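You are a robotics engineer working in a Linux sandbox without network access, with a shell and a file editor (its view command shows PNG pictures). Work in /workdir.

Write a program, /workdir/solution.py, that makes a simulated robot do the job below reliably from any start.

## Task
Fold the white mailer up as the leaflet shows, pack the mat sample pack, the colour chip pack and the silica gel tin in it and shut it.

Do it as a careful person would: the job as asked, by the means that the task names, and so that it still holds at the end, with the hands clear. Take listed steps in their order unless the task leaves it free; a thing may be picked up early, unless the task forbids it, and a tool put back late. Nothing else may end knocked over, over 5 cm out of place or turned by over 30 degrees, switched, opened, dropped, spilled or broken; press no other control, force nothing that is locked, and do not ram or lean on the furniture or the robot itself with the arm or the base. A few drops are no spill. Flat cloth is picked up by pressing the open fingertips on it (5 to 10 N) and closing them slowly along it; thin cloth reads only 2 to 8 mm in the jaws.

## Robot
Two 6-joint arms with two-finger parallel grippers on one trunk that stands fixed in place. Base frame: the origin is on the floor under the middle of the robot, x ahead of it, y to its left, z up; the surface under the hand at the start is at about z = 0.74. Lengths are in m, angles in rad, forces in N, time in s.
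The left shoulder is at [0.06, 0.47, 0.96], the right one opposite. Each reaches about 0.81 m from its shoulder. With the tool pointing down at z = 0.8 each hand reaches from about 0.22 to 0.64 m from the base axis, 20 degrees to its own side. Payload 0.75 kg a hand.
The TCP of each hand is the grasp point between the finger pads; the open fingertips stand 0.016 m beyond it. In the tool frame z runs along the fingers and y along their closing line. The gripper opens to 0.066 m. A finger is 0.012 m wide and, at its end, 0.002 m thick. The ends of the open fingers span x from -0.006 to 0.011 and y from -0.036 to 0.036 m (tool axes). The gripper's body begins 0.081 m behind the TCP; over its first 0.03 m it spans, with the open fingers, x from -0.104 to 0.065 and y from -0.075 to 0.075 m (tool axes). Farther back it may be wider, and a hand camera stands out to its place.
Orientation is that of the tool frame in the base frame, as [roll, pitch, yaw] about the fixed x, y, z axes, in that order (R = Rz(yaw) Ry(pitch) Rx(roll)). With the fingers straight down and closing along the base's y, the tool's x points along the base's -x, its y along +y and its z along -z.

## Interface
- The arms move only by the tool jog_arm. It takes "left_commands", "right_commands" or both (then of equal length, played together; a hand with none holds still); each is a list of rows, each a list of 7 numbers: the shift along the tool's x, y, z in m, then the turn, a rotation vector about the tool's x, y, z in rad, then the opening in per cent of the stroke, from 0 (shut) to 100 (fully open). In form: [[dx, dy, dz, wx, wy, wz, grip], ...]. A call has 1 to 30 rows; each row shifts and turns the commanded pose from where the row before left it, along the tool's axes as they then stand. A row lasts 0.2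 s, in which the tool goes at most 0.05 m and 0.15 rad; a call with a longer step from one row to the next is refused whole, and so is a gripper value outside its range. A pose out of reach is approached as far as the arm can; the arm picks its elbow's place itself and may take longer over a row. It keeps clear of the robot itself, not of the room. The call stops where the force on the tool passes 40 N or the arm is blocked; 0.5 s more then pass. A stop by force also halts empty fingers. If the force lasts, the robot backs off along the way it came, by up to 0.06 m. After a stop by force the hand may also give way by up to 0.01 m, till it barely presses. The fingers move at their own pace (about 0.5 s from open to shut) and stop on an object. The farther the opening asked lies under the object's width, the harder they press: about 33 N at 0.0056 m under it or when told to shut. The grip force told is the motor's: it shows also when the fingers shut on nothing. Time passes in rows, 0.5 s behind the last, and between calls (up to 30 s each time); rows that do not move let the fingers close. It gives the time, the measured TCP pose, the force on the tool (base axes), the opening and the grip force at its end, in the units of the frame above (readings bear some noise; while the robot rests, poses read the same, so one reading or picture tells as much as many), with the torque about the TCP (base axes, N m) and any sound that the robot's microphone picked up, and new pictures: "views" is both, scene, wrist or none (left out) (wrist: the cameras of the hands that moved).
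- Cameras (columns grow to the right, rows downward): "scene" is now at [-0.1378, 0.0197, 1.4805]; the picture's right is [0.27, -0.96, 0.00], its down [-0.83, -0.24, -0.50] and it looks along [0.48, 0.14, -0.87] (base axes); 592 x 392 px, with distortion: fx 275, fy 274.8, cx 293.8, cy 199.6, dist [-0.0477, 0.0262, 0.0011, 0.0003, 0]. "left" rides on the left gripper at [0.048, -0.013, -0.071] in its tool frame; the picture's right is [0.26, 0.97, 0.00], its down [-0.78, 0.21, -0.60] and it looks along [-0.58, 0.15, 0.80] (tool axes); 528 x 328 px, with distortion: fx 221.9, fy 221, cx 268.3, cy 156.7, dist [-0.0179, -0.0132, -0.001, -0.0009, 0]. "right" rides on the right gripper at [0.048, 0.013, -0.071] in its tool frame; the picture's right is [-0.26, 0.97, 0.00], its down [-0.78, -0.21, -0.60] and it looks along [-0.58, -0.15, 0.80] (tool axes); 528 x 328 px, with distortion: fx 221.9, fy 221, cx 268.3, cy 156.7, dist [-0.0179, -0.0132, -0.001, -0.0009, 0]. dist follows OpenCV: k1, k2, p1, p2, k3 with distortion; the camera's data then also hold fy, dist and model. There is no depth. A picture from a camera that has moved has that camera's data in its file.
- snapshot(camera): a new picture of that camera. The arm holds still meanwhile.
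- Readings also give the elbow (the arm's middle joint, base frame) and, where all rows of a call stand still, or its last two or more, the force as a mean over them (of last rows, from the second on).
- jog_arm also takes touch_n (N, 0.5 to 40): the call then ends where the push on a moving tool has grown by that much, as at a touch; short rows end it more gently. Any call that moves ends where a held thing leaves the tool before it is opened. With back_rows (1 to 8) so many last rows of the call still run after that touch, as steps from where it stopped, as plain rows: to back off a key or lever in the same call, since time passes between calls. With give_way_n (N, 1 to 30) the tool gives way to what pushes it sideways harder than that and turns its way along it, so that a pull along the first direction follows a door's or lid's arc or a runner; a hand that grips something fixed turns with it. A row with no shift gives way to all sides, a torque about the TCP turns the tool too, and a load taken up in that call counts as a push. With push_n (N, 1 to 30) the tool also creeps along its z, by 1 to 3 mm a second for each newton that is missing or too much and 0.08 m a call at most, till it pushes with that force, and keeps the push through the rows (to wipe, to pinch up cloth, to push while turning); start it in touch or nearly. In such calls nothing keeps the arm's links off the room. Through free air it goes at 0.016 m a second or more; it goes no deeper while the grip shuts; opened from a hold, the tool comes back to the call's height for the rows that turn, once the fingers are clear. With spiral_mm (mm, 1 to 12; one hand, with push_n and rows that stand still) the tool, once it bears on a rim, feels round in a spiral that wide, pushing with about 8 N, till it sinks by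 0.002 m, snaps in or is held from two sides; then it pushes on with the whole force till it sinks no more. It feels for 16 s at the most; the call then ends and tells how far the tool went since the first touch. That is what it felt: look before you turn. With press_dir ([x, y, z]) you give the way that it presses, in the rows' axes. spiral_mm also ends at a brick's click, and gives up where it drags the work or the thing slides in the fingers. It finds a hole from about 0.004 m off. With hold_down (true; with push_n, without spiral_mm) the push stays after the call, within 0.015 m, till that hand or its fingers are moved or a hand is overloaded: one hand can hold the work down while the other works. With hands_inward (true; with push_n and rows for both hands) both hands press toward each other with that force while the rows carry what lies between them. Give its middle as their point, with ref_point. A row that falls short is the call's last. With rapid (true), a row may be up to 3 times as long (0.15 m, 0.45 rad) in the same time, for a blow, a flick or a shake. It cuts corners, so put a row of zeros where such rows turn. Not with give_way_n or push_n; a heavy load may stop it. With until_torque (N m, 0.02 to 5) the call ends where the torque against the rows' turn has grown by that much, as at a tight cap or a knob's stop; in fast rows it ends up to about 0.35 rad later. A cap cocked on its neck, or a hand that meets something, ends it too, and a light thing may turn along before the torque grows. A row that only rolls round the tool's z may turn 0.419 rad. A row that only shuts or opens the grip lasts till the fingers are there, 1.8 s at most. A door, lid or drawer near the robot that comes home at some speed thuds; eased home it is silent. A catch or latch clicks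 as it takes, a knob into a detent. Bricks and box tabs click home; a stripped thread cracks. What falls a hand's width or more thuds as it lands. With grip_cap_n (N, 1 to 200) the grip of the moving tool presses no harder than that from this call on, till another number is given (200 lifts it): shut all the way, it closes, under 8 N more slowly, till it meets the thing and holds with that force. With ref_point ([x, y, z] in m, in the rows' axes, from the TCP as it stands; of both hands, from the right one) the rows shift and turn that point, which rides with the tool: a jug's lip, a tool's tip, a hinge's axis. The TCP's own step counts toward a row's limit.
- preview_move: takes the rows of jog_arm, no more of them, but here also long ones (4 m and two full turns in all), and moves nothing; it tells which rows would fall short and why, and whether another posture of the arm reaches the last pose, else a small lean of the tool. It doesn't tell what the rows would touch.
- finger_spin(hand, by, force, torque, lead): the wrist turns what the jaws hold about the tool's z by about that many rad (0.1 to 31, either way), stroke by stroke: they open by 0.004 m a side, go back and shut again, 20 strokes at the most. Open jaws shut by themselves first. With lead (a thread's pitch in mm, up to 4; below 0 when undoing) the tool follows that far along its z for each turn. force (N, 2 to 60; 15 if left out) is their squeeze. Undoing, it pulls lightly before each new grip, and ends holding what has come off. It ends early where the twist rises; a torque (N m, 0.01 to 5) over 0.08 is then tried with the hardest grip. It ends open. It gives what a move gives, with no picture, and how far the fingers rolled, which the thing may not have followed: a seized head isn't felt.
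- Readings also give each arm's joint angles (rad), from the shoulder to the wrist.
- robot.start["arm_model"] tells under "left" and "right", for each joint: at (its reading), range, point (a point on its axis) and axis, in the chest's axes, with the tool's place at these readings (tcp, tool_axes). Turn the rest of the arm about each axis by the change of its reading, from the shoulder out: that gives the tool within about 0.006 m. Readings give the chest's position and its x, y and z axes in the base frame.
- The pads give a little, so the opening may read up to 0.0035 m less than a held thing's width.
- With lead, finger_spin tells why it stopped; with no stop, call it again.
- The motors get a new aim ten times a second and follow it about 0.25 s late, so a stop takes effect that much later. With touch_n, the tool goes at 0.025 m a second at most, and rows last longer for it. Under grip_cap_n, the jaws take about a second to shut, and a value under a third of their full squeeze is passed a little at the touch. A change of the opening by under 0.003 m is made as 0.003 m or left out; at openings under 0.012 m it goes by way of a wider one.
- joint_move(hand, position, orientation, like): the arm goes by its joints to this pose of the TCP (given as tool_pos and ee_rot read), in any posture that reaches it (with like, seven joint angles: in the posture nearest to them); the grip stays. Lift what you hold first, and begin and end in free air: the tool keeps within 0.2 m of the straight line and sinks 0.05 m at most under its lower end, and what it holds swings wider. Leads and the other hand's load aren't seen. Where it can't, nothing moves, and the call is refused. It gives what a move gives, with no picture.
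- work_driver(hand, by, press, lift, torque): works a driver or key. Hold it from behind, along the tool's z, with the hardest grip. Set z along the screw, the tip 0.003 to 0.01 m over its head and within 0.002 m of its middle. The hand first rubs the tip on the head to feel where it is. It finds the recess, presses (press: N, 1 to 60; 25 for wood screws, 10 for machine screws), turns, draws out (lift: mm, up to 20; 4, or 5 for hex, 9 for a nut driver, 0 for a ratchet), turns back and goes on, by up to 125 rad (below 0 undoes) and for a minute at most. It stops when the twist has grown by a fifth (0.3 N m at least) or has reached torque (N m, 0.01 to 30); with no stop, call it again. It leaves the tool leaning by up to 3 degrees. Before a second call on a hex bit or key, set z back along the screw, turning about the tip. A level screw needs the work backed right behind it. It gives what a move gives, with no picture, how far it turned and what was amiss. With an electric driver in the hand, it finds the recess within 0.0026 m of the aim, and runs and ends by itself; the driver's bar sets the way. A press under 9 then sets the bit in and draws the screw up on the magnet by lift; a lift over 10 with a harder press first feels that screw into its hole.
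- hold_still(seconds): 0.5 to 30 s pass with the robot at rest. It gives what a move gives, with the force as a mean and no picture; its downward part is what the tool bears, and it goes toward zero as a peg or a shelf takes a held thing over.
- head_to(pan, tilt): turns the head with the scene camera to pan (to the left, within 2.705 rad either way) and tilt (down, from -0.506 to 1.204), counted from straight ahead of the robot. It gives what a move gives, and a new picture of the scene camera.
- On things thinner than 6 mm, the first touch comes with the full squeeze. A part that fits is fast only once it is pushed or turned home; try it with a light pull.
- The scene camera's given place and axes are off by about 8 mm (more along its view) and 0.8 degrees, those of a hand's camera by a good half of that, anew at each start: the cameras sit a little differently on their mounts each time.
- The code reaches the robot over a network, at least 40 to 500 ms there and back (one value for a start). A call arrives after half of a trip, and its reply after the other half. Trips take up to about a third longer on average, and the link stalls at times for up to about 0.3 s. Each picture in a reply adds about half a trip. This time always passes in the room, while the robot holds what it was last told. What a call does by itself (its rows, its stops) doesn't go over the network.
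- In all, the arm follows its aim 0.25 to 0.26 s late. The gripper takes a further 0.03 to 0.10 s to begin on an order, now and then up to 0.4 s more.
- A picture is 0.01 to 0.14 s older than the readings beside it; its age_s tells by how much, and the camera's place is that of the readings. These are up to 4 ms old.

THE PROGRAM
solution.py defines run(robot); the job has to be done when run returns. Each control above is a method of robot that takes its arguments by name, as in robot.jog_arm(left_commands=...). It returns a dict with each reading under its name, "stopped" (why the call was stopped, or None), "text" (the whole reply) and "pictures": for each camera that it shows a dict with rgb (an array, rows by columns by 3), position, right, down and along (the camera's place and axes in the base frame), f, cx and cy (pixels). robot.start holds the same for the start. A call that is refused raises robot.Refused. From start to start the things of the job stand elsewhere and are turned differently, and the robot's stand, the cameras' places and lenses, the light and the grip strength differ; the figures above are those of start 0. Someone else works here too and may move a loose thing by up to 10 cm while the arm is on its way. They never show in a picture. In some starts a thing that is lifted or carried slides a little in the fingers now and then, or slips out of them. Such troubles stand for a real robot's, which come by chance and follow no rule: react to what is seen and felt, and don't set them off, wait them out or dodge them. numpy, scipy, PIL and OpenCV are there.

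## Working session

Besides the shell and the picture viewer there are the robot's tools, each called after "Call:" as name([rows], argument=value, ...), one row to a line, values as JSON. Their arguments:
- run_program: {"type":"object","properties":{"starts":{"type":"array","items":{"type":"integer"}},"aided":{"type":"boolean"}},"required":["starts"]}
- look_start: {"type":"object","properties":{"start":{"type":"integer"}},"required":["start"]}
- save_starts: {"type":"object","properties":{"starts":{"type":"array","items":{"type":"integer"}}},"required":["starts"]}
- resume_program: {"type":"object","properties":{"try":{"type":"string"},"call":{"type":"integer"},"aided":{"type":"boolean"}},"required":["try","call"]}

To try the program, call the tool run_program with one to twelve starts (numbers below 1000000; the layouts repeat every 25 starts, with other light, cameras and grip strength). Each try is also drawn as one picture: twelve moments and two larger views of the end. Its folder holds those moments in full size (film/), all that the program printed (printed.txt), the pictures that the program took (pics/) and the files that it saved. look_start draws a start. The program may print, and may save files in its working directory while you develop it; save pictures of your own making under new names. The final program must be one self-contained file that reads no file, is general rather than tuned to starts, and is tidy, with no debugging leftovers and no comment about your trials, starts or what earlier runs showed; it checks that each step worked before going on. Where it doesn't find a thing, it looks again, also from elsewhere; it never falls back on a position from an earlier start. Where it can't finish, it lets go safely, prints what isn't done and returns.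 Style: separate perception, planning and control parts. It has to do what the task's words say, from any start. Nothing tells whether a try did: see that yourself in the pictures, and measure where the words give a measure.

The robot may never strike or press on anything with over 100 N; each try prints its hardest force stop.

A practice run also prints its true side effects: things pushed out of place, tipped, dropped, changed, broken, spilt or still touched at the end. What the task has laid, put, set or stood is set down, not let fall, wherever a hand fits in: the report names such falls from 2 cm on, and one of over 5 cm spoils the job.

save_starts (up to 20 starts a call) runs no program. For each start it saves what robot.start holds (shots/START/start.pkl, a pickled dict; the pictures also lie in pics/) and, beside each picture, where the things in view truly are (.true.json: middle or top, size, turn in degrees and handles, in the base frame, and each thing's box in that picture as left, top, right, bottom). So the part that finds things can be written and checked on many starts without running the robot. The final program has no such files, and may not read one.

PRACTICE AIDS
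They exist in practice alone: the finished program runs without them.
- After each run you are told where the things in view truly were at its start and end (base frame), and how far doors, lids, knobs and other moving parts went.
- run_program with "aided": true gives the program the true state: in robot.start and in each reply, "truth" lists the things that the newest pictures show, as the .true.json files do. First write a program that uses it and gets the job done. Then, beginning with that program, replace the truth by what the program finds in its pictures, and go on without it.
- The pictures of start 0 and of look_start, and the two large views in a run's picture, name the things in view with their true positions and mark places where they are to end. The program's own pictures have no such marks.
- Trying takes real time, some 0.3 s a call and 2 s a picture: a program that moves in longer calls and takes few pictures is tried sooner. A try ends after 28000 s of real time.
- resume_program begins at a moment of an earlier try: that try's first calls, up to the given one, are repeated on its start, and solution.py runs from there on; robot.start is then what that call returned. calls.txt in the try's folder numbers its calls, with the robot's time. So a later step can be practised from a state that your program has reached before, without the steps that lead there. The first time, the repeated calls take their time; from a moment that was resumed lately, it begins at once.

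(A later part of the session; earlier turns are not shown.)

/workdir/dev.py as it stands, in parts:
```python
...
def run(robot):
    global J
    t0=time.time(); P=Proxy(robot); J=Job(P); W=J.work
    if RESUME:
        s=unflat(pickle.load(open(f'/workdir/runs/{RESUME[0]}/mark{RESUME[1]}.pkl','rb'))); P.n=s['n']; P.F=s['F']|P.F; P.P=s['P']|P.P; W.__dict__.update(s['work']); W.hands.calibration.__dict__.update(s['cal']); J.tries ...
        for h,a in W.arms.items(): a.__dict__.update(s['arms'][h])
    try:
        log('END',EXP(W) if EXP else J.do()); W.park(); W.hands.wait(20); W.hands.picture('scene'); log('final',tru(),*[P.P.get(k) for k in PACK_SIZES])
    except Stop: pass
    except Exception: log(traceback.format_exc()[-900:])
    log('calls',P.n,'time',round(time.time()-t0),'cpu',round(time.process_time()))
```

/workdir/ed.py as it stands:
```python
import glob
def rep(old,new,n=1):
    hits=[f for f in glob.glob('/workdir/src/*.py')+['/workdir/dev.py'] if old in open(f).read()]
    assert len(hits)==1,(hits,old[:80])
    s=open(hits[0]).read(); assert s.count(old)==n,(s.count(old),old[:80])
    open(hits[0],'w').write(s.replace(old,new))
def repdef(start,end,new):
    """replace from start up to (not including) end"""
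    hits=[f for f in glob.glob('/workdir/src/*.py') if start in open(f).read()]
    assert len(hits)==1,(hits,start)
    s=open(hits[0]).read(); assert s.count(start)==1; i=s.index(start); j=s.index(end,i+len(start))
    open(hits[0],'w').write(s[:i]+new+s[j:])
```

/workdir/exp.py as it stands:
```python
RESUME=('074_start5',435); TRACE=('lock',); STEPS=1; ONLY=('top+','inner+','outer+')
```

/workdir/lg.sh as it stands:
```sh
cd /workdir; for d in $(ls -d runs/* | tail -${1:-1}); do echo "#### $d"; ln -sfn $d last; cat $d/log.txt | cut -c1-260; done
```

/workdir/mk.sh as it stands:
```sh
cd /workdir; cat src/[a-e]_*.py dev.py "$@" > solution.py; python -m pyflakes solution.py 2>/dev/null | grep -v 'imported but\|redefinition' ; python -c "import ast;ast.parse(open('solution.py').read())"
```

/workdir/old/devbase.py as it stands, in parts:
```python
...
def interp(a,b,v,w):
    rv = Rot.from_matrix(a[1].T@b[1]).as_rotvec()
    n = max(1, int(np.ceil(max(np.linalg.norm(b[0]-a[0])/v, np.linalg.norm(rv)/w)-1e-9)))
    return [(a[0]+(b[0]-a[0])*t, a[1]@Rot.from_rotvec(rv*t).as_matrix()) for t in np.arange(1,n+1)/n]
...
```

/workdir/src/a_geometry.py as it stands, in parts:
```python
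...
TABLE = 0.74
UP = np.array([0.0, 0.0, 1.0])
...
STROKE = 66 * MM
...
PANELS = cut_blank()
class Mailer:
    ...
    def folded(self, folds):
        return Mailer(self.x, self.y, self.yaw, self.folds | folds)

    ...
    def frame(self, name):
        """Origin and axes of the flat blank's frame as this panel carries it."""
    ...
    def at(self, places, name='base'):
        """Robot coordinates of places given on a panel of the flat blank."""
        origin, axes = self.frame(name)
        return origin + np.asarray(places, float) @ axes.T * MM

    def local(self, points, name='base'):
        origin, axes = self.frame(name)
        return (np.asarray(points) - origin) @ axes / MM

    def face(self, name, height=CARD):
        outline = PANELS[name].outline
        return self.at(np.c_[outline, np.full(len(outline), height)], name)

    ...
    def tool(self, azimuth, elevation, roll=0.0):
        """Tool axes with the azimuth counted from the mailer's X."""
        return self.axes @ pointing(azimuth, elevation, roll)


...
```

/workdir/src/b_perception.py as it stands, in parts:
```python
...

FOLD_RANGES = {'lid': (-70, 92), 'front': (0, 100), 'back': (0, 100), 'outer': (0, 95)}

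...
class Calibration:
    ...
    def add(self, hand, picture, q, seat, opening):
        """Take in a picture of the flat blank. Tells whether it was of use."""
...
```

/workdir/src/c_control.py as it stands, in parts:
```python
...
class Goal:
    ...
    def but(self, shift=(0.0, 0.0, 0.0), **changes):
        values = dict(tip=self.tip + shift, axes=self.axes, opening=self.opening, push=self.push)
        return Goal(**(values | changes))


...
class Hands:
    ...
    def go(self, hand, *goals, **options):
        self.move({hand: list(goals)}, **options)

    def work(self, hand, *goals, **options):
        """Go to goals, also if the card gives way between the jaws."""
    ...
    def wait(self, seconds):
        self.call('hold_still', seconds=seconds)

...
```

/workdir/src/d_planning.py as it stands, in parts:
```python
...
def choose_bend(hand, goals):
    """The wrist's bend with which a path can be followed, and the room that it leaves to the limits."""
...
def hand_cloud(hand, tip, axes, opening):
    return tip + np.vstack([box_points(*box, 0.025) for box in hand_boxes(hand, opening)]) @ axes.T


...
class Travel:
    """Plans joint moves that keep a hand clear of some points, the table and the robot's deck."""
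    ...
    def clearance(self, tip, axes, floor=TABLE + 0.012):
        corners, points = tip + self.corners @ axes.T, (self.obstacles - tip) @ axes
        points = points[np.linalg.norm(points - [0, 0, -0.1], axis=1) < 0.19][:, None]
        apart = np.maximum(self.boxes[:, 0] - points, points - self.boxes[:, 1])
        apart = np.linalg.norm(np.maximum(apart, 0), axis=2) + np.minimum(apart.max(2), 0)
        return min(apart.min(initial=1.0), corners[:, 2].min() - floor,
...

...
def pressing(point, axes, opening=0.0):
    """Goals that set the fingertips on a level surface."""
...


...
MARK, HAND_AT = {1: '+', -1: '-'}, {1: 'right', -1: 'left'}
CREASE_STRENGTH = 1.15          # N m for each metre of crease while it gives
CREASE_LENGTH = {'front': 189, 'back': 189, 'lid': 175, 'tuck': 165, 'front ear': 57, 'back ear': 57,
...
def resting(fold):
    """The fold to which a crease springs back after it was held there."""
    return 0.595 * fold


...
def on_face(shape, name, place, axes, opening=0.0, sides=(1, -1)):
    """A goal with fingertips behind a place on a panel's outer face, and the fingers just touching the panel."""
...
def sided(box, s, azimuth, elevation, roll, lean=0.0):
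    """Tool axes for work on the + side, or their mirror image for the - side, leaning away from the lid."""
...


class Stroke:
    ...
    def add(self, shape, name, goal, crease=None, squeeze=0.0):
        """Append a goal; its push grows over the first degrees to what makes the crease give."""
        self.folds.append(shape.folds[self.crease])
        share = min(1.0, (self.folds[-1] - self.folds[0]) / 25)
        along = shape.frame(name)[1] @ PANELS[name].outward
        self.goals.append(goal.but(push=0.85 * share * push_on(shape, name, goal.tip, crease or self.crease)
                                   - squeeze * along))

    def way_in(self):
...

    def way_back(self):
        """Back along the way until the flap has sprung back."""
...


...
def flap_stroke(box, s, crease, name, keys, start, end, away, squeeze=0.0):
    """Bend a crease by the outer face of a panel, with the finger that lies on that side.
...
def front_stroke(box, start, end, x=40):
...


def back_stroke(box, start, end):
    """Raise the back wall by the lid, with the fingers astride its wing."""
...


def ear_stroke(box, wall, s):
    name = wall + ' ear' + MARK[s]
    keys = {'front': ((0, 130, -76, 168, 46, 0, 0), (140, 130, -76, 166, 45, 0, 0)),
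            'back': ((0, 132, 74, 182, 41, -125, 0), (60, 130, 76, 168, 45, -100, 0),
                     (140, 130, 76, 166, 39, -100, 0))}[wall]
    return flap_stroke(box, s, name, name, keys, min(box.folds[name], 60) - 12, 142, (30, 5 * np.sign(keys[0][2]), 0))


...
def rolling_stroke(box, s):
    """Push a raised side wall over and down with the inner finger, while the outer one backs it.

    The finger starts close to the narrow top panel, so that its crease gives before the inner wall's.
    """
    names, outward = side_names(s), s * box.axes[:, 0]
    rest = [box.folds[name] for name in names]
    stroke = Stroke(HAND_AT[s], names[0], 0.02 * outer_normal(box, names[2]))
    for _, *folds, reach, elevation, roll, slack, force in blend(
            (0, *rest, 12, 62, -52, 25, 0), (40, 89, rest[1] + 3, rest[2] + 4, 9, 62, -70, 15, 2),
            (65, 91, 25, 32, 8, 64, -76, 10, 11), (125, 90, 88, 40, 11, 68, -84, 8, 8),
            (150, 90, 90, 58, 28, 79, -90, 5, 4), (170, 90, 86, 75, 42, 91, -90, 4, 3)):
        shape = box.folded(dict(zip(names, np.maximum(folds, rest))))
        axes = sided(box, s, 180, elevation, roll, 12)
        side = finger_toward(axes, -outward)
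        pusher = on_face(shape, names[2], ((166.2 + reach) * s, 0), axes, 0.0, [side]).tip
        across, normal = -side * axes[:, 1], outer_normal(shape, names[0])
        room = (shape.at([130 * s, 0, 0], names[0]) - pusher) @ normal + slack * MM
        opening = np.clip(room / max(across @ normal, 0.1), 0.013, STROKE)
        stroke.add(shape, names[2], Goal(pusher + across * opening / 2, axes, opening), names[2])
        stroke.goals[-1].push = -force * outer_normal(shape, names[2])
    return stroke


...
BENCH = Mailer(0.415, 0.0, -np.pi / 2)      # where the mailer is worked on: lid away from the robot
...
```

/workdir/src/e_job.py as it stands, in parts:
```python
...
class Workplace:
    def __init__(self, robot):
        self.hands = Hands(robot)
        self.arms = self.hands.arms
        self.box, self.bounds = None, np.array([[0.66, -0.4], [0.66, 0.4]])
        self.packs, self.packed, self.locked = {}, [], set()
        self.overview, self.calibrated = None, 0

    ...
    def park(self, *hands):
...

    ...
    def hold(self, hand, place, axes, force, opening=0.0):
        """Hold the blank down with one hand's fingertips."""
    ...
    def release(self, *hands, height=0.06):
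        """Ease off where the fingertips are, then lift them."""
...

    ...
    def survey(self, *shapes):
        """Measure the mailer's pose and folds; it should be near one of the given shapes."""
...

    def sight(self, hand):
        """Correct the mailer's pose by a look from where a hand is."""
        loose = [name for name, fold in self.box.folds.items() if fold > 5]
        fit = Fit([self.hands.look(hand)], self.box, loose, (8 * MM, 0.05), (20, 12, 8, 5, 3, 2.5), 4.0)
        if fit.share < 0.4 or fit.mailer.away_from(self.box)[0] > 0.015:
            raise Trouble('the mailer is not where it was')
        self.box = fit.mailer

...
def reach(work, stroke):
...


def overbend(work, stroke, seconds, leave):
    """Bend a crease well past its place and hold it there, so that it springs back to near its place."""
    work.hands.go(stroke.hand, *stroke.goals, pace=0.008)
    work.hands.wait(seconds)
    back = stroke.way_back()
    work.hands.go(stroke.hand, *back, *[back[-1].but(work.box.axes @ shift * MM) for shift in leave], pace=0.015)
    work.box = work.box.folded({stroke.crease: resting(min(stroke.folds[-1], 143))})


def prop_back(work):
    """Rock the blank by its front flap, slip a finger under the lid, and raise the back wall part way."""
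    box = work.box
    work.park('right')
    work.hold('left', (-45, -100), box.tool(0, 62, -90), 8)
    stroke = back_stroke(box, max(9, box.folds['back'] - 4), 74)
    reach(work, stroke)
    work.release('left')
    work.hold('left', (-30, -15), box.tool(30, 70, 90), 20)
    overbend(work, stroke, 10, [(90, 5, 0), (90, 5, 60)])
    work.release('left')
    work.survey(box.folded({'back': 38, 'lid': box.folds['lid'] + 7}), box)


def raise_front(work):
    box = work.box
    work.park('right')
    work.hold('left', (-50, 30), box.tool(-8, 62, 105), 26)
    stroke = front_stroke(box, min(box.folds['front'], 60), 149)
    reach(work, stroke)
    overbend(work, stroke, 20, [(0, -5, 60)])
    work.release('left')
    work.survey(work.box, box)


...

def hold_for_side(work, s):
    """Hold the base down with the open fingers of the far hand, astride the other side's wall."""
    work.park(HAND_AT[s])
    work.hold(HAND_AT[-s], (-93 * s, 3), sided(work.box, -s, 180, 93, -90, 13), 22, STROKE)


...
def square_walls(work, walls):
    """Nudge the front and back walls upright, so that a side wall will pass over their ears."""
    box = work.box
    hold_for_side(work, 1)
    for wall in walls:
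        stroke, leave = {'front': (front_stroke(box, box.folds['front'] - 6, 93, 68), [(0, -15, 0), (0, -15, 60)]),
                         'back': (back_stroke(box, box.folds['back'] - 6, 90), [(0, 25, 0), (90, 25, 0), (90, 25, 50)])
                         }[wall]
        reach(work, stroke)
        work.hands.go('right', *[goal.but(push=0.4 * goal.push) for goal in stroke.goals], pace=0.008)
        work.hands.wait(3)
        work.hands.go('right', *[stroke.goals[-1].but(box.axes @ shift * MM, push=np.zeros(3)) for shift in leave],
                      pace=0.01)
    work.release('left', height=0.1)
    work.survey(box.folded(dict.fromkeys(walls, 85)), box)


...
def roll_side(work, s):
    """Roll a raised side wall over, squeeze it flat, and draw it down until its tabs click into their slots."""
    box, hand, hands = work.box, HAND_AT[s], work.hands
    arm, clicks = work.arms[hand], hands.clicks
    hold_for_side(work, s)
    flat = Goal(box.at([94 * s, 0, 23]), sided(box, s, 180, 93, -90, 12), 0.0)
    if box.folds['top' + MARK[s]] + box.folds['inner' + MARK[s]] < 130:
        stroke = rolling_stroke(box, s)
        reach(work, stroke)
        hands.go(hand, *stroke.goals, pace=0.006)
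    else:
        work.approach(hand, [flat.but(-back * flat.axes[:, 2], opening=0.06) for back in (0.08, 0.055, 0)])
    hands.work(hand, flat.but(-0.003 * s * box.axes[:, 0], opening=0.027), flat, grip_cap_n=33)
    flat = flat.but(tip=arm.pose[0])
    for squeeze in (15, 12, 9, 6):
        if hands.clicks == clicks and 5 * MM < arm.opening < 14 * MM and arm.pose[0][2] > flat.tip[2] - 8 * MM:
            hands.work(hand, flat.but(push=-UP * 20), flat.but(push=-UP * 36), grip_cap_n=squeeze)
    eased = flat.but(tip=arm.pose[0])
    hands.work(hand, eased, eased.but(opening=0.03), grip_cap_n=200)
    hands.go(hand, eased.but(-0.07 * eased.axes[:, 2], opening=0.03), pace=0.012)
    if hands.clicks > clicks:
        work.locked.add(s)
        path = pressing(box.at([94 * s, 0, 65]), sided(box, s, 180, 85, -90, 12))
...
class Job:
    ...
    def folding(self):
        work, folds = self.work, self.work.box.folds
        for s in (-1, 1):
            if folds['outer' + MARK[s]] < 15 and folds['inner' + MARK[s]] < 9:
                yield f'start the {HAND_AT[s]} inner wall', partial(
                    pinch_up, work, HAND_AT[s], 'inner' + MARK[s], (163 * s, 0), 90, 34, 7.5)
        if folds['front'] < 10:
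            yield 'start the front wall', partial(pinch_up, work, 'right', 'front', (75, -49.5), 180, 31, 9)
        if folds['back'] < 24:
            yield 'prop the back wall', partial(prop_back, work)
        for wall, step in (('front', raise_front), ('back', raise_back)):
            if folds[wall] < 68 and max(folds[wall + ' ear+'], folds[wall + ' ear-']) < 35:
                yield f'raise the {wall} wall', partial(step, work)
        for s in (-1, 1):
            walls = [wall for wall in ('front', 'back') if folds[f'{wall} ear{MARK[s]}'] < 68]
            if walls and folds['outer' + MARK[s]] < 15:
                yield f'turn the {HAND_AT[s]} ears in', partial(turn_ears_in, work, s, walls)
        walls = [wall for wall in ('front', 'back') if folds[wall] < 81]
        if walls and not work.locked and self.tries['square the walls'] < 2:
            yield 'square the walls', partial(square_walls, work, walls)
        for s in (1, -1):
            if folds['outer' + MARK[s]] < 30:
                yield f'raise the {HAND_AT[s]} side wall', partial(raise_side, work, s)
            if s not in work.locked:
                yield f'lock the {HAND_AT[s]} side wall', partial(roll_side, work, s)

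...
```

```bash
cd /workdir && python - <<'E'
from ed import *
repdef("            (0, *rest, 12, 62, -52, 25, 0)","        shape = box.folded(dict(zip(names, np.maximum",'''            (0, *rest, 10, 62, -52, 25, 0), (40, 89, rest[1] + 3, rest[2] + 4, 7, 62, -70, 15, 2),
            (65, 91, 25, 32, 5, 64, -76, 10, 13), (110, 90, 80, 40, 5, 68, -84, 8, 16),
            (135, 90, 100, 42, 7, 68, -84, 8, 16),
            (160, 90, 95, 58, 28, 79, -90, 5, 5), (180, 90, 86, 75, 42, 91, -90, 4, 3)):
''')
rep("        hands.go(hand, *stroke.goals, pace=0.006)\n","        for k in range(0,len(stroke.goals),3): hands.go(hand, *stroke.goals[k:k+3], pace=0.006)\n")
E
sh mk.sh exp.py
```

```text
(no output)
```

Call:
resume_program(try="074_start5", call=435, aided=true)

```text
start 5: the program ran to its end; ended at 1064 s after 40 calls; force stops 0; side effects: none; picture: runs/078_start5/film.png
truly, at the start (base frame, m): white mailer middle [0.268, 0.029, 0.741], turned -99.0 degrees; mat sample pack middle [0.519, -0.276, 0.748], turned 151.0 degrees; white mailer inside top [0.272, 0.029, 0.743], turned -99.0 degrees; colour chip pack middle [0.528, 0.235, 0.748], turned 35.0 degrees; silica gel tin middle [0.358, 0.313, 0.748], turned -143.0 degrees; white mailer right back ear middle [0.33, -0.1, 0.741], turned to 0.0 degrees (shut 90.0, open 0.0); white mailer back wall middle [0.35, 0.016, 0.741], turned to -0.0 degrees (shut 90.0, open 0.0); white mailer right lid wing middle [0.413, -0.104, 0.741], turned to 0.0 degrees (shut 90.0, open 0.0); white mailer lid middle [0.43, 0.004, 0.741], turned to -0.0 degrees (shut 90.0, open 0.0); white mailer right outer wall middle [0.248, -0.098, 0.741], turned to -0.0 degrees (shut 90.0, open 0.0); white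 mailer left back ear middle [0.367, 0.133, 0.741], turned to 0.0 degrees (shut 90.0, open 0.0); white mailer left inner wall middle [0.298, 0.223, 0.741], turned to 0.0 degrees (shut 90.0, open 0.0); white mailer left wall top middle [0.293, 0.19, 0.741], turned to 0.0 degrees (shut 90.0, open 0.0); white mailer right wall top middle [0.242, -0.132, 0.741], turned to 0.0 degrees (shut 90.0, open 0.0); white mailer left outer wall middle [0.288, 0.157, 0.741], turned to -0.0 degrees (shut 90.0, open 0.0); white mailer left lid wing middle [0.447, 0.112, 0.741], turned to 0.0 degrees (shut 90.0, open 0.0)
truly, at the end (base frame, m): white mailer middle [0.426, 0.004, 0.741], turned -84.0 degrees; mat sample pack middle [0.437, -0.367, 0.748], turned -176.0 degrees; white mailer inside top [0.43, 0.005, 0.743], turned -84.0 degrees; colour chip pack middle [0.335, 0.371, 0.748], turned -178.0 degrees; silica gel tin middle [0.491, 0.372, 0.748], turned 2.0 degrees; white mailer left front ear middle [0.382, 0.098, 0.774], turned to 83.1 degrees (shut 90.0, open 0.0); white mailer right inner wall middle [0.437, -0.102, 0.807], turned to 67.5 degrees (shut 90.0, open 0.0); white mailer right front ear middle [0.401, -0.097, 0.774], turned to 81.3 degrees (shut 90.0, open 0.0); white mailer front wall middle [0.369, -0.001, 0.771], turned to 81.0 degrees (shut 90.0, open 0.0); white mailer left lid wing middle [0.477, 0.119, 0.853], turned to 0.1 degrees (shut 90.0, open 0.0); white mailer right outer wall middle [0.438, -0.112, 0.766], turned to 52.6 degrees (shut 90.0, open 0.0); white mailer right lid wing middle [0.498, -0.098, 0.853], turned to 4.2 degrees (shut 90.0, open 0.0); white mailer left back ear middle [0.45, 0.105, 0.774], turned to 82.8 degrees (shut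 90.0, open 0.0); white mailer left outer wall middle [0.413, 0.133, 0.742], turned to 0.1 degrees (shut 90.0, open 0.0); white mailer tuck flap middle [0.489, 0.011, 0.93], turned to 0.0 degrees (shut 90.0, open 0.0); white mailer left wall top middle [0.41, 0.166, 0.742], turned to 0.9 degrees (shut 90.0, open 0.0)
truly, parts that move: white mailer right back ear turns from 90 (shut) to 0 (open) degrees: 0 at the start, 0 to 99.8 on the way, 79.8 at the end; white mailer back wall turns from 90 (shut) to 0 (open) degrees: -0 at the start, -0 to 81 on the way, 81 at the end; white mailer right lid wing turns from 90 (shut) to 0 (open) degrees: 0 at the start, 0 to 4.2 on the way, 4.2 at the end; white mailer lid turns from 90 (shut) to 0 (open) degrees: -0 at the start, -0 to 8.4 on the way, 8.2 at the end; white mailer right outer wall turns from 90 (shut) to 0 (open) degrees: -0 at the start, -0 to 92 on the way, 52.6 at the end; white mailer left back ear turns from 90 (shut) to 0 (open) degrees: 0 at the start, 0 to 82.9 on the way, 82.8 at the end; white mailer left inner wall turns from 90 (shut) to 0 (open) degrees: 0 at the start, 0 to 16.3 on the way, 16.3 at the end; white mailer left wall top turns from 90 (shut) to 0 (open) degrees: 0 at the start, 0 to 0.9 on the way, 0.9 at the end
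```

```bash
cd /workdir && sh lg.sh 1 | tail -n +8
```

```text
    . 445 roll_side:2044 r e[-1 -1 0] F[0 0 -3] o21.6 g0.1 [425,4,-85,t0] i+=20 o+=64
    . 446 roll_side:2044 r e[0 0 1] F[2 -2 2] o18.7 g0.0 [425,4,-85,t0] i+=20 o+=81
    . 447 roll_side:2044 r e[-1 -2 1] F[5 -1 4] o18.7 g0.0 [425,4,-85,t0] i+=24 o+=91 t+=7
    . 448 roll_side:2044 r e[-2 -2 2] F[4 -2 7] o19.0 g1.1 [425,4,-85,t0] i+=34 o+=92 t+=14
    . 449 roll_side:2044 r e[0 -2 1] F[1 -3 8] o22.6 g1.9 [425,4,-85,t0] i+=38 o+=89 t+=40
    . 450 roll_side:2044 r e[5 -2 -1] F[0 -7 11] o22.8 g3.4 [425,4,-85,t0] i+=34 o+=82 t+=73
    . 451 roll_side:2044 r e[5 -1 4] F[2 -11 17] o22.8 g3.0 [425,4,-85,t0] i+=34 o+=82 t+=73
    . 452 roll_side:2044 r e[0 2 13] F[2 -12 18] o26.4 g2.1 [426,4,-84,t0] i+=34 o+=92 t+=71
    . 453 roll_side:2044 r e[2 7 7] F[0 -1 4] o29.5 g1.3 [426,4,-84,t0] i+=80 o+=89 t+=71
    . 454 roll_side:2044 r e[2 4 4] F[1 -2 3] o26.9 g1.0 [426,4,-84,t0] i+=94 o+=89 t+=68
    . 455 roll_side:2047 r e[-3 0 3] F[1 -3 3] o26.9 g0.3 [426,4,-84,t0] i+=92 o+=89 t+=66
    . 456 roll_side:2047 r e[-1 2 3] F[-4 5 -2] o8.4 g32.7 [427,5,-83,t0] i+=113 o+=90 t+=67
    . 457 roll_side:2051 r e[0 0 0] F[0 -1 13] o8.6 g17.0 [427,5,-83,t0] i+=116 o+=90 t+=64
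    . 458 roll_side:2051 r e[0 0 -1] F[-2 2 26] o8.6 g17.6 [427,5,-83,t0] i+=115 o+=90 t+=65
    . 459 roll_side:2051 r e[0 -1 -2] F[-2 1 7] o8.9 g11.8 [427,5,-83,t0] i+=114 o+=90 t+=66
    . 460 roll_side:2051 r e[0 -3 -7] F[-5 5 18] o9.4 g13.0 [427,5,-83,t0] i+=114 o+=90 t+=66
    . 461 roll_side:2051 r e[1 -5 -9] F[-2 1 0] o9.1 g7.7 [427,5,-84,t0] i+=113 o+=90 t+=67
    . 462 roll_side:2051 r e[1 -9 -17] F[-7 4 13] o9.6 g9.5 [427,5,-84,t0] i+=113 o+=90 t+=67
    . 463 roll_side:2053 r e[0 -2 -1] F[-2 3 0] o8.4 g32.9 [426,4,-84,t0] i+=114 o+=90 t+=66
    . 464 roll_side:2053 r e[-2 -1 0] F[-4 3 -3] o30.5 g0.8 [426,4,-84,t0] i+=106 o+=89 t+=62
    . 465 roll_side:2054 r e[1 0 -2] F[-1 2 -2] o30.5 g0.1 [426,4,-84,t0] i+=68 o+=57 t+=40
    . 466 release:1597 l e[0 -1 -1] F[1 0 -3] o66.0 g0.0 [426,4,-84,t0] i+=68 o+=56 t+=40
    . 472 look_from:1621 r e[1 -1 -2] F[-3 4 0] o66.0 g0.0 [426,4,-84,t0] i+=68 o+=53 t+=40
435 lock right side wall 49s:  [426,4,-84,t0] B=81 BE+=80 BE-=83 F=81 FE+=81 FE-=83 i+=68 i-=16 lid=8 o+=53 t+=40 w+=4 | d(1,-2,-1) t+:52 i+:59 584/852
stop before lock the right side wall 475
calls 475 time 49 cpu 13
```

```bash
cd /workdir && cat > exp.py <<'E'
RESUME=('073_start5',241); TRACE=('',); ONLY=('front','outer','back')
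def EXP(work):
    box = work.box; H=work.hands
    work.park('right')
    work.hold('left', (-50, 30), box.tool(-8, 62, 105), 26)
    stroke = front_stroke(box, min(box.folds['front'], 60), 149)
    reach(work, stroke)
    for k in range(0,len(stroke.goals),4): H.go('right', *stroke.goals[k:k+4], pace=0.008)
    g=stroke.goals[-1]
    for f in (6,12,18,24):
        H.go('right', g.but(push=g.push-UP*f), g.but(push=g.push-UP*f))
    H.wait(20); H.go('right', work.arms['right'].goal)
    back = stroke.way_back()
    H.go('right', *back, back[-1].but(box.axes@[0,-.005,.06]), pace=0.015)
    work.release('left'); raise Stop
E
sh mk.sh exp.py
```

```text
(no output)
```

Call:
resume_program(try="073_start5", call=241, aided=true)

```text
start 5: the program ran to its end; ended at 529 s after 25 calls; force stops 0; side effects: none; picture: runs/079_start5/film.png
truly, at the start (base frame, m): white mailer middle [0.268, 0.029, 0.741], turned -99.0 degrees; mat sample pack middle [0.519, -0.276, 0.748], turned 151.0 degrees; white mailer inside top [0.272, 0.029, 0.743], turned -99.0 degrees; colour chip pack middle [0.528, 0.235, 0.748], turned 35.0 degrees; silica gel tin middle [0.358, 0.313, 0.748], turned -143.0 degrees; white mailer right back ear middle [0.33, -0.1, 0.741], turned to 0.0 degrees (shut 90.0, open 0.0); white mailer back wall middle [0.35, 0.016, 0.741], turned to -0.0 degrees (shut 90.0, open 0.0); white mailer right lid wing middle [0.413, -0.104, 0.741], turned to 0.0 degrees (shut 90.0, open 0.0); white mailer lid middle [0.43, 0.004, 0.741], turned to -0.0 degrees (shut 90.0, open 0.0); white mailer right outer wall middle [0.248, -0.098, 0.741], turned to -0.0 degrees (shut 90.0, open 0.0); white mailer left back ear middle [0.367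, 0.133, 0.741], turned to 0.0 degrees (shut 90.0, open 0.0); white mailer left inner wall middle [0.298, 0.223, 0.741], turned to 0.0 degrees (shut 90.0, open 0.0); white mailer left wall top middle [0.293, 0.19, 0.741], turned to 0.0 degrees (shut 90.0, open 0.0); white mailer right wall top middle [0.242, -0.132, 0.741], turned to 0.0 degrees (shut 90.0, open 0.0); white mailer left outer wall middle [0.288, 0.157, 0.741], turned to -0.0 degrees (shut 90.0, open 0.0); white mailer left lid wing middle [0.447, 0.112, 0.741], turned to 0.0 degrees (shut 90.0, open 0.0)
truly, at the end (base frame, m): white mailer middle [0.424, 0.004, 0.754], turned -86.0 degrees; mat sample pack middle [0.437, -0.367, 0.748], turned -176.0 degrees; white mailer inside top [0.428, 0.004, 0.755], turned -86.0 degrees; colour chip pack middle [0.335, 0.371, 0.748], turned -178.0 degrees; silica gel tin middle [0.491, 0.372, 0.748], turned 2.0 degrees; white mailer front wall middle [0.378, 0.0, 0.796], turned to 86.9 degrees (shut 90.0, open 0.0); white mailer left outer wall middle [0.414, 0.132, 0.754], turned to 0.0 degrees (shut 90.0, open 0.0); white mailer left front ear middle [0.364, 0.117, 0.796], turned to -12.1 degrees (shut 90.0, open 0.0); white mailer left back ear middle [0.493, 0.127, 0.751], turned to 0.0 degrees (shut 90.0, open 0.0); white mailer back wall middle [0.504, 0.01, 0.752], turned to 32.7 degrees (shut 90.0, open 0.0); white mailer right front ear middle [0.382, -0.117, 0.796], turned to -12.1 degrees (shut 90.0, open 0.0); white mailer left wall top middle [0.411, 0.166, 0.754], turned to 0.3 degrees (shut 90.0, open 0.0); white mailer left lid wing middle [0.572, 0.125, 0.779], turned to 0.1 degrees (shut 90.0, open 0.0); white mailer lid middle [0.58, 0.016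, 0.778], turned to -0.3 degrees (shut 90.0, open 0.0); white mailer left inner wall middle [0.411, 0.198, 0.762], turned to 16.3 degrees (shut 90.0, open 0.0); white mailer right outer wall middle [0.434, -0.125, 0.754], turned to 0.0 degrees (shut 90.0, open 0.0)
truly, parts that move: white mailer right back ear turns from 90 (shut) to 0 (open) degrees: 0 at the start, 0 to 0 on the way, 0 at the end; white mailer back wall turns from 90 (shut) to 0 (open) degrees: -0 at the start, -0 to 32.9 on the way, 32.7 at the end; white mailer right lid wing turns from 90 (shut) to 0 (open) degrees: 0 at the start, 0 to 0 on the way, 0 at the end; white mailer lid turns from 90 (shut) to 0 (open) degrees: -0 at the start, -0.3 to -0 on the way, -0.3 at the end; white mailer right outer wall turns from 90 (shut) to 0 (open) degrees: -0 at the start, -0 to 0.4 on the way, 0 at the end; white mailer left back ear turns from 90 (shut) to 0 (open) degrees: 0 at the start, 0 to 0 on the way, 0 at the end; white mailer left inner wall turns from 90 (shut) to 0 (open) degrees: 0 at the start, 0 to 16.4 on the way, 16.3 at the end; white mailer left wall top turns from 90 (shut) to 0 (open) degrees: 0 at the start, 0 to 0.3 on the way, 0.3 at the end
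```

```bash
cd /workdir && sh lg.sh 1 | tail -n +4
```

```text
    . 246 hold:1592 l e[0 1 0] F[3 2 8] o0.0 g25.6 [415,3,-91,t0] B=32 F=14
    . 247 hold:1592 l e[0 0 0] F[2 2 20] o0.0 g25.7 [415,3,-91,t0] B=32 F=14
    . 249 reach:1937 r e[-2 -2 1] F[0 0 1] o66.0 g0.0 [415,3,-91,t0] B=32 F=14
    . 250 reach:1938 r e[-1 -2 1] F[-1 0 0] o66.0 g0.1 [415,3,-91,t0] B=32 F=14
    . 251 reach:1938 r e[0 1 0] F[0 0 1] o66.0 g0.1 [415,3,-91,t0] B=32 F=14
    . 252 reach:1939 r e[0 -1 -1] F[4 -2 2] o66.0 g0.1 [415,3,-91,t0] B=32 F=15
    . 253 EXP:2408 r e[4 5 -3] F[-4 -2 -4] o63.6 g2.0 [418,3,-89,t0] B=32 F=34
    . 254 EXP:2408 r e[4 1 -6] F[-5 0 -7] o45.1 g1.4 [420,3,-88,t1] B=32 F=52
    . 255 EXP:2408 r e[5 -2 -8] F[-2 -2 -2] o40.6 g2.4 [423,3,-86,t0] B=33 F=70
    . 256 EXP:2408 r e[3 -2 -3] F[5 -6 2] o38.2 g1.9 [423,3,-86,t0] B=33 F=100
    . 257 EXP:2408 r e[1 0 1] F[3 -4 4] o37.7 g0.7 [423,3,-86,t0] B=33 F=131
    . 258 EXP:2408 r e[1 0 3] F[7 -7 8] o37.9 g1.1 [423,3,-86,t0] B=33 F=137 FE+=-3 FE-=-3
    . 259 EXP:2411 r e[1 0 2] F[0 -2 8] o37.2 g0.1 [423,3,-86,t0] B=33 F=138 FE+=-7 FE-=-7
    . 260 EXP:2411 r e[1 0 1] F[-3 0 10] o37.0 g0.0 [423,3,-86,t0] B=33 F=139 FE+=-8 FE-=-8
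    . 261 EXP:2411 r e[2 -1 -3] F[-1 -2 13] o36.5 g0.1 [423,3,-86,t0] B=33 F=141 FE+=-13 FE-=-13
    . 262 EXP:2411 r e[2 -1 -4] F[-4 1 17] o36.2 g0.0 [423,3,-86,t0] B=33 F=143 FE+=-17 FE-=-17
    . 264 EXP:2412 r e[3 -2 -7] F[-3 0 16] o36.0 g0.0 [423,3,-86,t0] B=33 F=146 FE+=-26 FE-=-26
    . 265 EXP:2414 r e[2 4 -3] F[0 0 -3] o42.5 g0.0 [423,3,-86,t0] B=33 F=87 FE+=-12 FE-=-12
   MOVED 266 white  [416.   3. 742. -91.   0.] -> [424.   4. 754. -86.  13.]
    . 266 release:1597 l e[0 0 0] F[1 1 -3] o0.0 g25.6 [424,4,-86,t13] B=33 F=87 FE+=-12 FE-=-12
calls 266 time 31 cpu 3
```

```bash
cd /workdir
cat > t1.py <<'E'
from lib import *
def cl(h,g,box,others=(),skip=('base',),op=None):
    pts=np.vstack([box.at(p.points,n) for n,p in PANELS.items() if n not in skip and box.face(n)[:,2].max()>TABLE+.008]+list(others))
    pts=pts[pts[:,2]>TABLE+.012]
    return round(Travel(h,g.opening,pts).clearance(g.tip,g.axes,0)*1000)
B=BENCH.folded({'front':16,'inner+':16,'inner-':16})
g=pressing(B.at([-30,-15,3]),B.tool(30,70,90))[-1]
print('prop holder',[(a,cl('left',g,B.folded({'back':a,'lid':15}))) for a in (60,74,80,86,92)])
for name,g in [('old',pressing(B.at([-50,30,3]),B.tool(-8,62,105))[-1])]+[((x,y,el,roll,lean),pressing(B.at([x,y,3]),sided(B,-1,180,el,roll,lean),STROKE)[-1]) for x,y,el,roll,lean in ((-93,28,93,-90,5),(-93,28,93,-90,-5),(-80,28,93,-90,0),(-93,28,93,90,0))]:
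  for x in (40,55):
    b=B.folded({'back':45,'lid':3}); S=front_stroke(b,16,152,x); hc=hand_cloud('left',g.tip,g.axes,g.opening)
    print(name,x,'room',np.round(choose_bend('left',[g.but(UP*.06),g]),2),'box',min(cl('left',g,b.folded({'front':a})) for a in (16,60,90,120,140,152)),'hands',min(round(Travel('right',q.opening,hc).clearance(q.tip,q.axes,0)*1000) for q in S.goals),'r-box',min(cl('right',q,b) for q in S.goals[5:]), np.round(B.local(hc).min(0)),np.round(B.local(hc).max(0)))
b=B.folded({'back':45,'front':88}); S=back_stroke(b,40,153); r=S.goals[-1]; rc=hand_cloud('right',r.tip,r.axes,r.opening)
for az,el,roll in ((0,70,0),(0,70,90),(0,70,-90),(-20,65,0),(-30,65,90),(-30,65,-90),(0,85,0),(0,85,90),(-30,75,0)):
    sh=b.folded({'back':140,'lid':20}); g=on_face(sh,'back',(-40,103),B.tool(az,el,roll))
    print(az,el,roll,np.round(choose_bend('left',[g.but(UP*.06),g]),2),np.round(B.local(g.tip)),cl('left',g,sh,skip=('base','back','lid')),round(Travel('left',0,rc).clearance(g.tip,g.axes,0)*1000), np.round(sh.local(hand_cloud('left',g.tip,g.axes,0)[-200:],'back')[:,2].max()))
E
python t1.py
```

```text
prop holder [(60, 38), (74, 38), (80, 36), (86, 23), (92, 10)]
old 40 room [-1.   0.1] box -2 hands 7 r-box 11 [-198.  -80.   -6.] [-24. 104. 229.]
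old 55 room [-1.   0.1] box -2 hands 7 r-box 11 [-198.  -80.   -6.] [-24. 104. 229.]
(-93, 28, 93, -90, 5) 40 room [1.  0.3] box -3 hands -4 r-box 11 [-164. -100.   -1.] [-11.  81. 242.]
(-93, 28, 93, -90, 5) 55 room [1.  0.3] box -3 hands 0 r-box 11 [-164. -100.   -1.] [-11.  81. 242.]
(-93, 28, 93, -90, -5) 40 room [1.  0.2] box 1 hands -5 r-box 11 [-164.  -79.   -0.] [-11.  99. 243.]
(-93, 28, 93, -90, -5) 55 room [1.  0.2] box 1 hands 7 r-box 11 [-164.  -79.   -0.] [-11.  99. 243.]
(-80, 28, 93, -90, 0) 40 room [1.  0.2] box -2 hands -15 r-box 11 [-151.  -88.    0.] [  2.  89. 240.]
(-80, 28, 93, -90, 0) 55 room [1.  0.2] box -2 hands -4 r-box 11 [-151.  -88.    0.] [  2.  89. 240.]
(-93, 28, 93, 90, 0) 40 room [1.  0.2] box 3 hands 7 r-box 11 [-164.  -33.    0.] [-11. 144. 240.]
(-93, 28, 93, 90, 0) 55 room [1.  0.2] box 3 hands 7 r-box 11 [-164.  -33.    0.] [-11. 144. 240.]
0 70 0 [1.  0.4] [-40.  17.  37.] 21 61 -33.0
0 70 90 [1.  0.4] [-40.  17.  38.] 14 70 6.0
0 70 -90 [1.  0.4] [-40.  17.  38.] 16 75 -28.0
-20 65 0 [1.  0.3] [-40.  16.  37.] 15 72 -47.0
-30 65 90 [-1.  0.] [-40.  17.  38.] 10 88 -20.0
-30 65 -90 [1.  0.3] [-40.  17.  38.] 17 88 -42.0
0 85 0 [1.  0.3] [-40.  16.  37.] 28 25 -47.0
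0 85 90 [1.  0.3] [-40.  17.  38.] 23 42 -3.0
-30 75 0 [1.  0.3] [-40.  16.  37.] 19 48 -57.0
```

```bash
cd /workdir && python - <<'E'
from ed import *
rep('''        along = shape.frame(name)[1] @ PANELS[name].outward
''','''        if name in ('front', 'back'):       # folded this far, a wall has to bend its ears back as well
            share += np.interp(self.folds[-1], (134, 144), (0, 2))
        along = shape.frame(name)[1] @ PANELS[name].outward
''')
rep("def ear_stroke(box, wall, s):",'''def back_press(box):
    """Press the back wall down where the lid is too weak a lever."""
    return flap_stroke(box, -1, 'back', 'back', [(0, 40, 103, 200, 68, 0, 0)], 125, OVERBENT, (0, 0, 8))


def ear_stroke(box, wall, s):''')
rep("CREASE_STRENGTH = 1.15 ","OVERBENT = 151                  # the fold from which a wall springs back to upright\nCREASE_STRENGTH = 1.15 ")
rep("resting(min(stroke.folds[-1], 143))","resting(stroke.folds[-1])")
rep("FOLD_RANGES = {'lid': (-70, 92),","FOLD_RANGES = {'lid': (-70, 92), 'front ear': (-40, 115), 'back ear': (-40, 115),\n              ")
rep("box.folds['back'] - 4), 74)","box.folds['back'] - 4), 86)")
rep("box.folded({'back': 38, 'lid'","box.folded({'back': 44, 'lid'")
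repdef("def raise_front(work):","def hold_for_side",'''def stood_up(box, wall):
    return box.folded({wall: 89, wall + ' ear+': -18, wall + ' ear-': -18})


def raise_front(work):
    """Scoop the front wall half way up, which may shift the blank; from there, overbend it."""
    box, scoop = work.box, work.box.folds['front'] < 35
    work.park('right')
    work.hold('left', (-50, 30), box.tool(-8, 62, 105), 26)
    stroke = front_stroke(box, min(box.folds['front'] - 5 * (not scoop), 70), 100 if scoop else OVERBENT)
    reach(work, stroke)
    overbend(work, stroke, 3 if scoop else 20, [(0, -5, 60)])
    work.release('left')
    work.survey(work.box if scoop else stood_up(box, 'front'), box)
    work.note_wall('front')


def raise_back(work):
    box, hands = work.box, work.hands
    work.park('right')
    work.hold('left', (-145, -25), box.tool(15, 52, -45), 31)
    stroke, press = back_stroke(box, min(box.folds['back'] - 4, 72), 150), back_press(box)
    reach(work, stroke)
    hands.go('right', *stroke.goals, pace=0.008)
    work.box = box.folded({'back': 138, 'lid': 12})
    work.release('left')
    reach(work, press)
    hands.go('left', *press.goals, pace=0.005)
    hands.wait(20)
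    hands.go('left', press.goals[0], *press.way_in()[::-1], pace=0.012)
    hands.go('left', work.arms['left'].goal.but(box.axes @ [-0.11, 0, 0.04]))
    spring_back(work, stroke, [(90, 10, 0), (90, 10, 50)])
    work.survey(stood_up(box, 'back').folded({'front': box.folds['front'] - 5, 'lid': box.folds['lid'] + 7}), box)
    work.note_wall('back')


''')
rep('''    work.hands.wait(seconds)
    back = stroke.way_back()
''','''    work.hands.wait(seconds)
    spring_back(work, stroke, leave)


def spring_back(work, stroke, leave):
    back = stroke.way_back()
''')
rep("    def sight(self, hand):",'''    def note_wall(self, wall):
        """Note a wall that stands upright of itself. If it is knocked back later, a nudge sets it right."""
        if self.box.folds[wall] > 85:
            self.upright.add(wall)

    def sight(self, hand):''')
rep("self.packs, self.packed, self.locked = {}, [], set()","self.packs, self.packed, self.upright, self.locked = {}, [], set(), set()")
rep("            if folds[wall] < 68 and max(folds[wall + ' ear+'], folds[wall + ' ear-']) < 35:\n","            if wall not in work.upright and (folds[wall] < 75 or self.tries[f'raise the {wall} wall'] < 3):\n")
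rep("if folds[wall] < 81]","if folds[wall] < 85]")
rep("box.folded(dict.fromkeys(walls, 85))","box.folded(dict.fromkeys(walls, 88))")
rep("        for k in range(0,len(stroke.goals),3): hands.go(hand, *stroke.goals[k:k+3], pace=0.006)\n","        hands.go(hand, *stroke.goals, pace=0.006)\n")
repdef("            (0, *rest, 10, 62, -52, 25, 0)","        shape = box.folded(dict(zip(names, np.maximum",'''            (0, *rest, 11, 62, -52, 25, 0), (40, 89, rest[1] + 3, rest[2] + 4, 8, 62, -70, 15, 2),
            (65, 91, 25, 32, 7, 64, -76, 10, 12), (125, 90, 90, 40, 8, 68, -84, 8, 12),
            (150, 90, 90, 58, 28, 79, -90, 5, 4), (170, 90, 86, 75, 42, 91, -90, 4, 3)):
''')
rep("for squeeze in (15, 12, 9, 6):","for squeeze in (15, 11, 8):")
rep("W.__dict__.update(s['work'])","W.__dict__.update(s['work'])") if False else None
E
cat > exp.py <<'E'
RESUME=('073_start5',191); STOP='bend the lid back'; TRACE=('raise the back',); ONLY=('back','front','lid')
E
sh mk.sh exp.py
```

```text
(no output)
```

Call:
resume_program(try="073_start5", call=191, aided=true)

```text
start 5: the program ran to its end; ended at 875 s after 218 calls; force stops 0; side effects: none; picture: runs/080_start5/film.png
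truly, at the start (base frame, m): white mailer middle [0.268, 0.029, 0.741], turned -99.0 degrees; mat sample pack middle [0.519, -0.276, 0.748], turned 151.0 degrees; white mailer inside top [0.272, 0.029, 0.743], turned -99.0 degrees; colour chip pack middle [0.528, 0.235, 0.748], turned 35.0 degrees; silica gel tin middle [0.358, 0.313, 0.748], turned -143.0 degrees; white mailer right back ear middle [0.33, -0.1, 0.741], turned to 0.0 degrees (shut 90.0, open 0.0); white mailer back wall middle [0.35, 0.016, 0.741], turned to -0.0 degrees (shut 90.0, open 0.0); white mailer right lid wing middle [0.413, -0.104, 0.741], turned to 0.0 degrees (shut 90.0, open 0.0); white mailer lid middle [0.43, 0.004, 0.741], turned to -0.0 degrees (shut 90.0, open 0.0); white mailer right outer wall middle [0.248, -0.098, 0.741], turned to -0.0 degrees (shut 90.0, open 0.0); white mailer left back ear middle [0.367, 0.133, 0.741], turned to 0.0 degrees (shut 90.0, open 0.0); white mailer left inner wall middle [0.298, 0.223, 0.741], turned to 0.0 degrees (shut 90.0, open 0.0); white mailer left wall top middle [0.293, 0.19, 0.741], turned to 0.0 degrees (shut 90.0, open 0.0); white mailer right wall top middle [0.242, -0.132, 0.741], turned to 0.0 degrees (shut 90.0, open 0.0); white mailer left outer wall middle [0.288, 0.157, 0.741], turned to -0.0 degrees (shut 90.0, open 0.0); white mailer left lid wing middle [0.447, 0.112, 0.741], turned to 0.0 degrees (shut 90.0, open 0.0)
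truly, at the end (base frame, m): white mailer middle [0.373, -0.039, 0.741], turned -138.0 degrees; mat sample pack middle [0.437, -0.367, 0.748], turned -176.0 degrees; white mailer inside top [0.376, -0.042, 0.743], turned -138.0 degrees; colour chip pack middle [0.335, 0.371, 0.748], turned -178.0 degrees; silica gel tin middle [0.491, 0.372, 0.748], turned 2.0 degrees; white mailer right lid wing middle [0.367, -0.195, 0.836], turned to 3.4 degrees (shut 90.0, open 0.0); white mailer lid middle [0.449, -0.123, 0.835], turned to -1.3 degrees (shut 90.0, open 0.0); white mailer tuck flap middle [0.478, -0.156, 0.9], turned to -0.0 degrees (shut 90.0, open 0.0); white mailer right back ear middle [0.331, -0.168, 0.766], turned to -1.4 degrees (shut 90.0, open 0.0); white mailer back wall middle [0.419, -0.09, 0.767], turned to 57.5 degrees (shut 90.0, open 0.0); white mailer front wall middle [0.334, 0.006, 0.771], turned to 77.1 degrees (shut 90.0, open 0.0); white mailer right outer wall middle [0.277, -0.124, 0.742], turned to 0.0 degrees (shut 90.0, open 0.0); white mailer right front ear middle [0.243, -0.069, 0.769], turned to -11.6 degrees (shut 90.0, open 0.0); white mailer right wall top middle [0.252, -0.147, 0.742], turned to 0.8 degrees (shut 90.0, open 0.0); white mailer right inner wall middle [0.228, -0.168, 0.751], turned to 16.6 degrees (shut 90.0, open 0.0); white mailer left lid wing middle [0.53, -0.051, 0.835], turned to 0.1 degrees (shut 90.0, open 0.0)
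truly, parts that move: white mailer right back ear turns from 90 (shut) to 0 (open) degrees: 0 at the start, -6.2 to 0.1 on the way, -1.4 at the end; white mailer back wall turns from 90 (shut) to 0 (open) degrees: -0 at the start, -0.4 to 138.8 on the way, 57.5 at the end; white mailer right lid wing turns from 90 (shut) to 0 (open) degrees: 0 at the start, 0 to 17.8 on the way, 3.4 at the end; white mailer lid turns from 90 (shut) to 0 (open) degrees: -0 at the start, -1.3 to 14 on the way, -1.3 at the end; white mailer right outer wall turns from 90 (shut) to 0 (open) degrees: -0 at the start, -0.2 to 0.6 on the way, 0 at the end; white mailer left back ear turns from 90 (shut) to 0 (open) degrees: 0 at the start, -6.2 to 0 on the way, -0.9 at the end; white mailer left inner wall turns from 90 (shut) to 0 (open) degrees: 0 at the start, 0 to 35.6 on the way, 16 at the end; white mailer left wall top turns from 90 (shut) to 0 (open) degrees: 0 at the start, -0.1 to 3.1 on the way, 0.4 at the end
```

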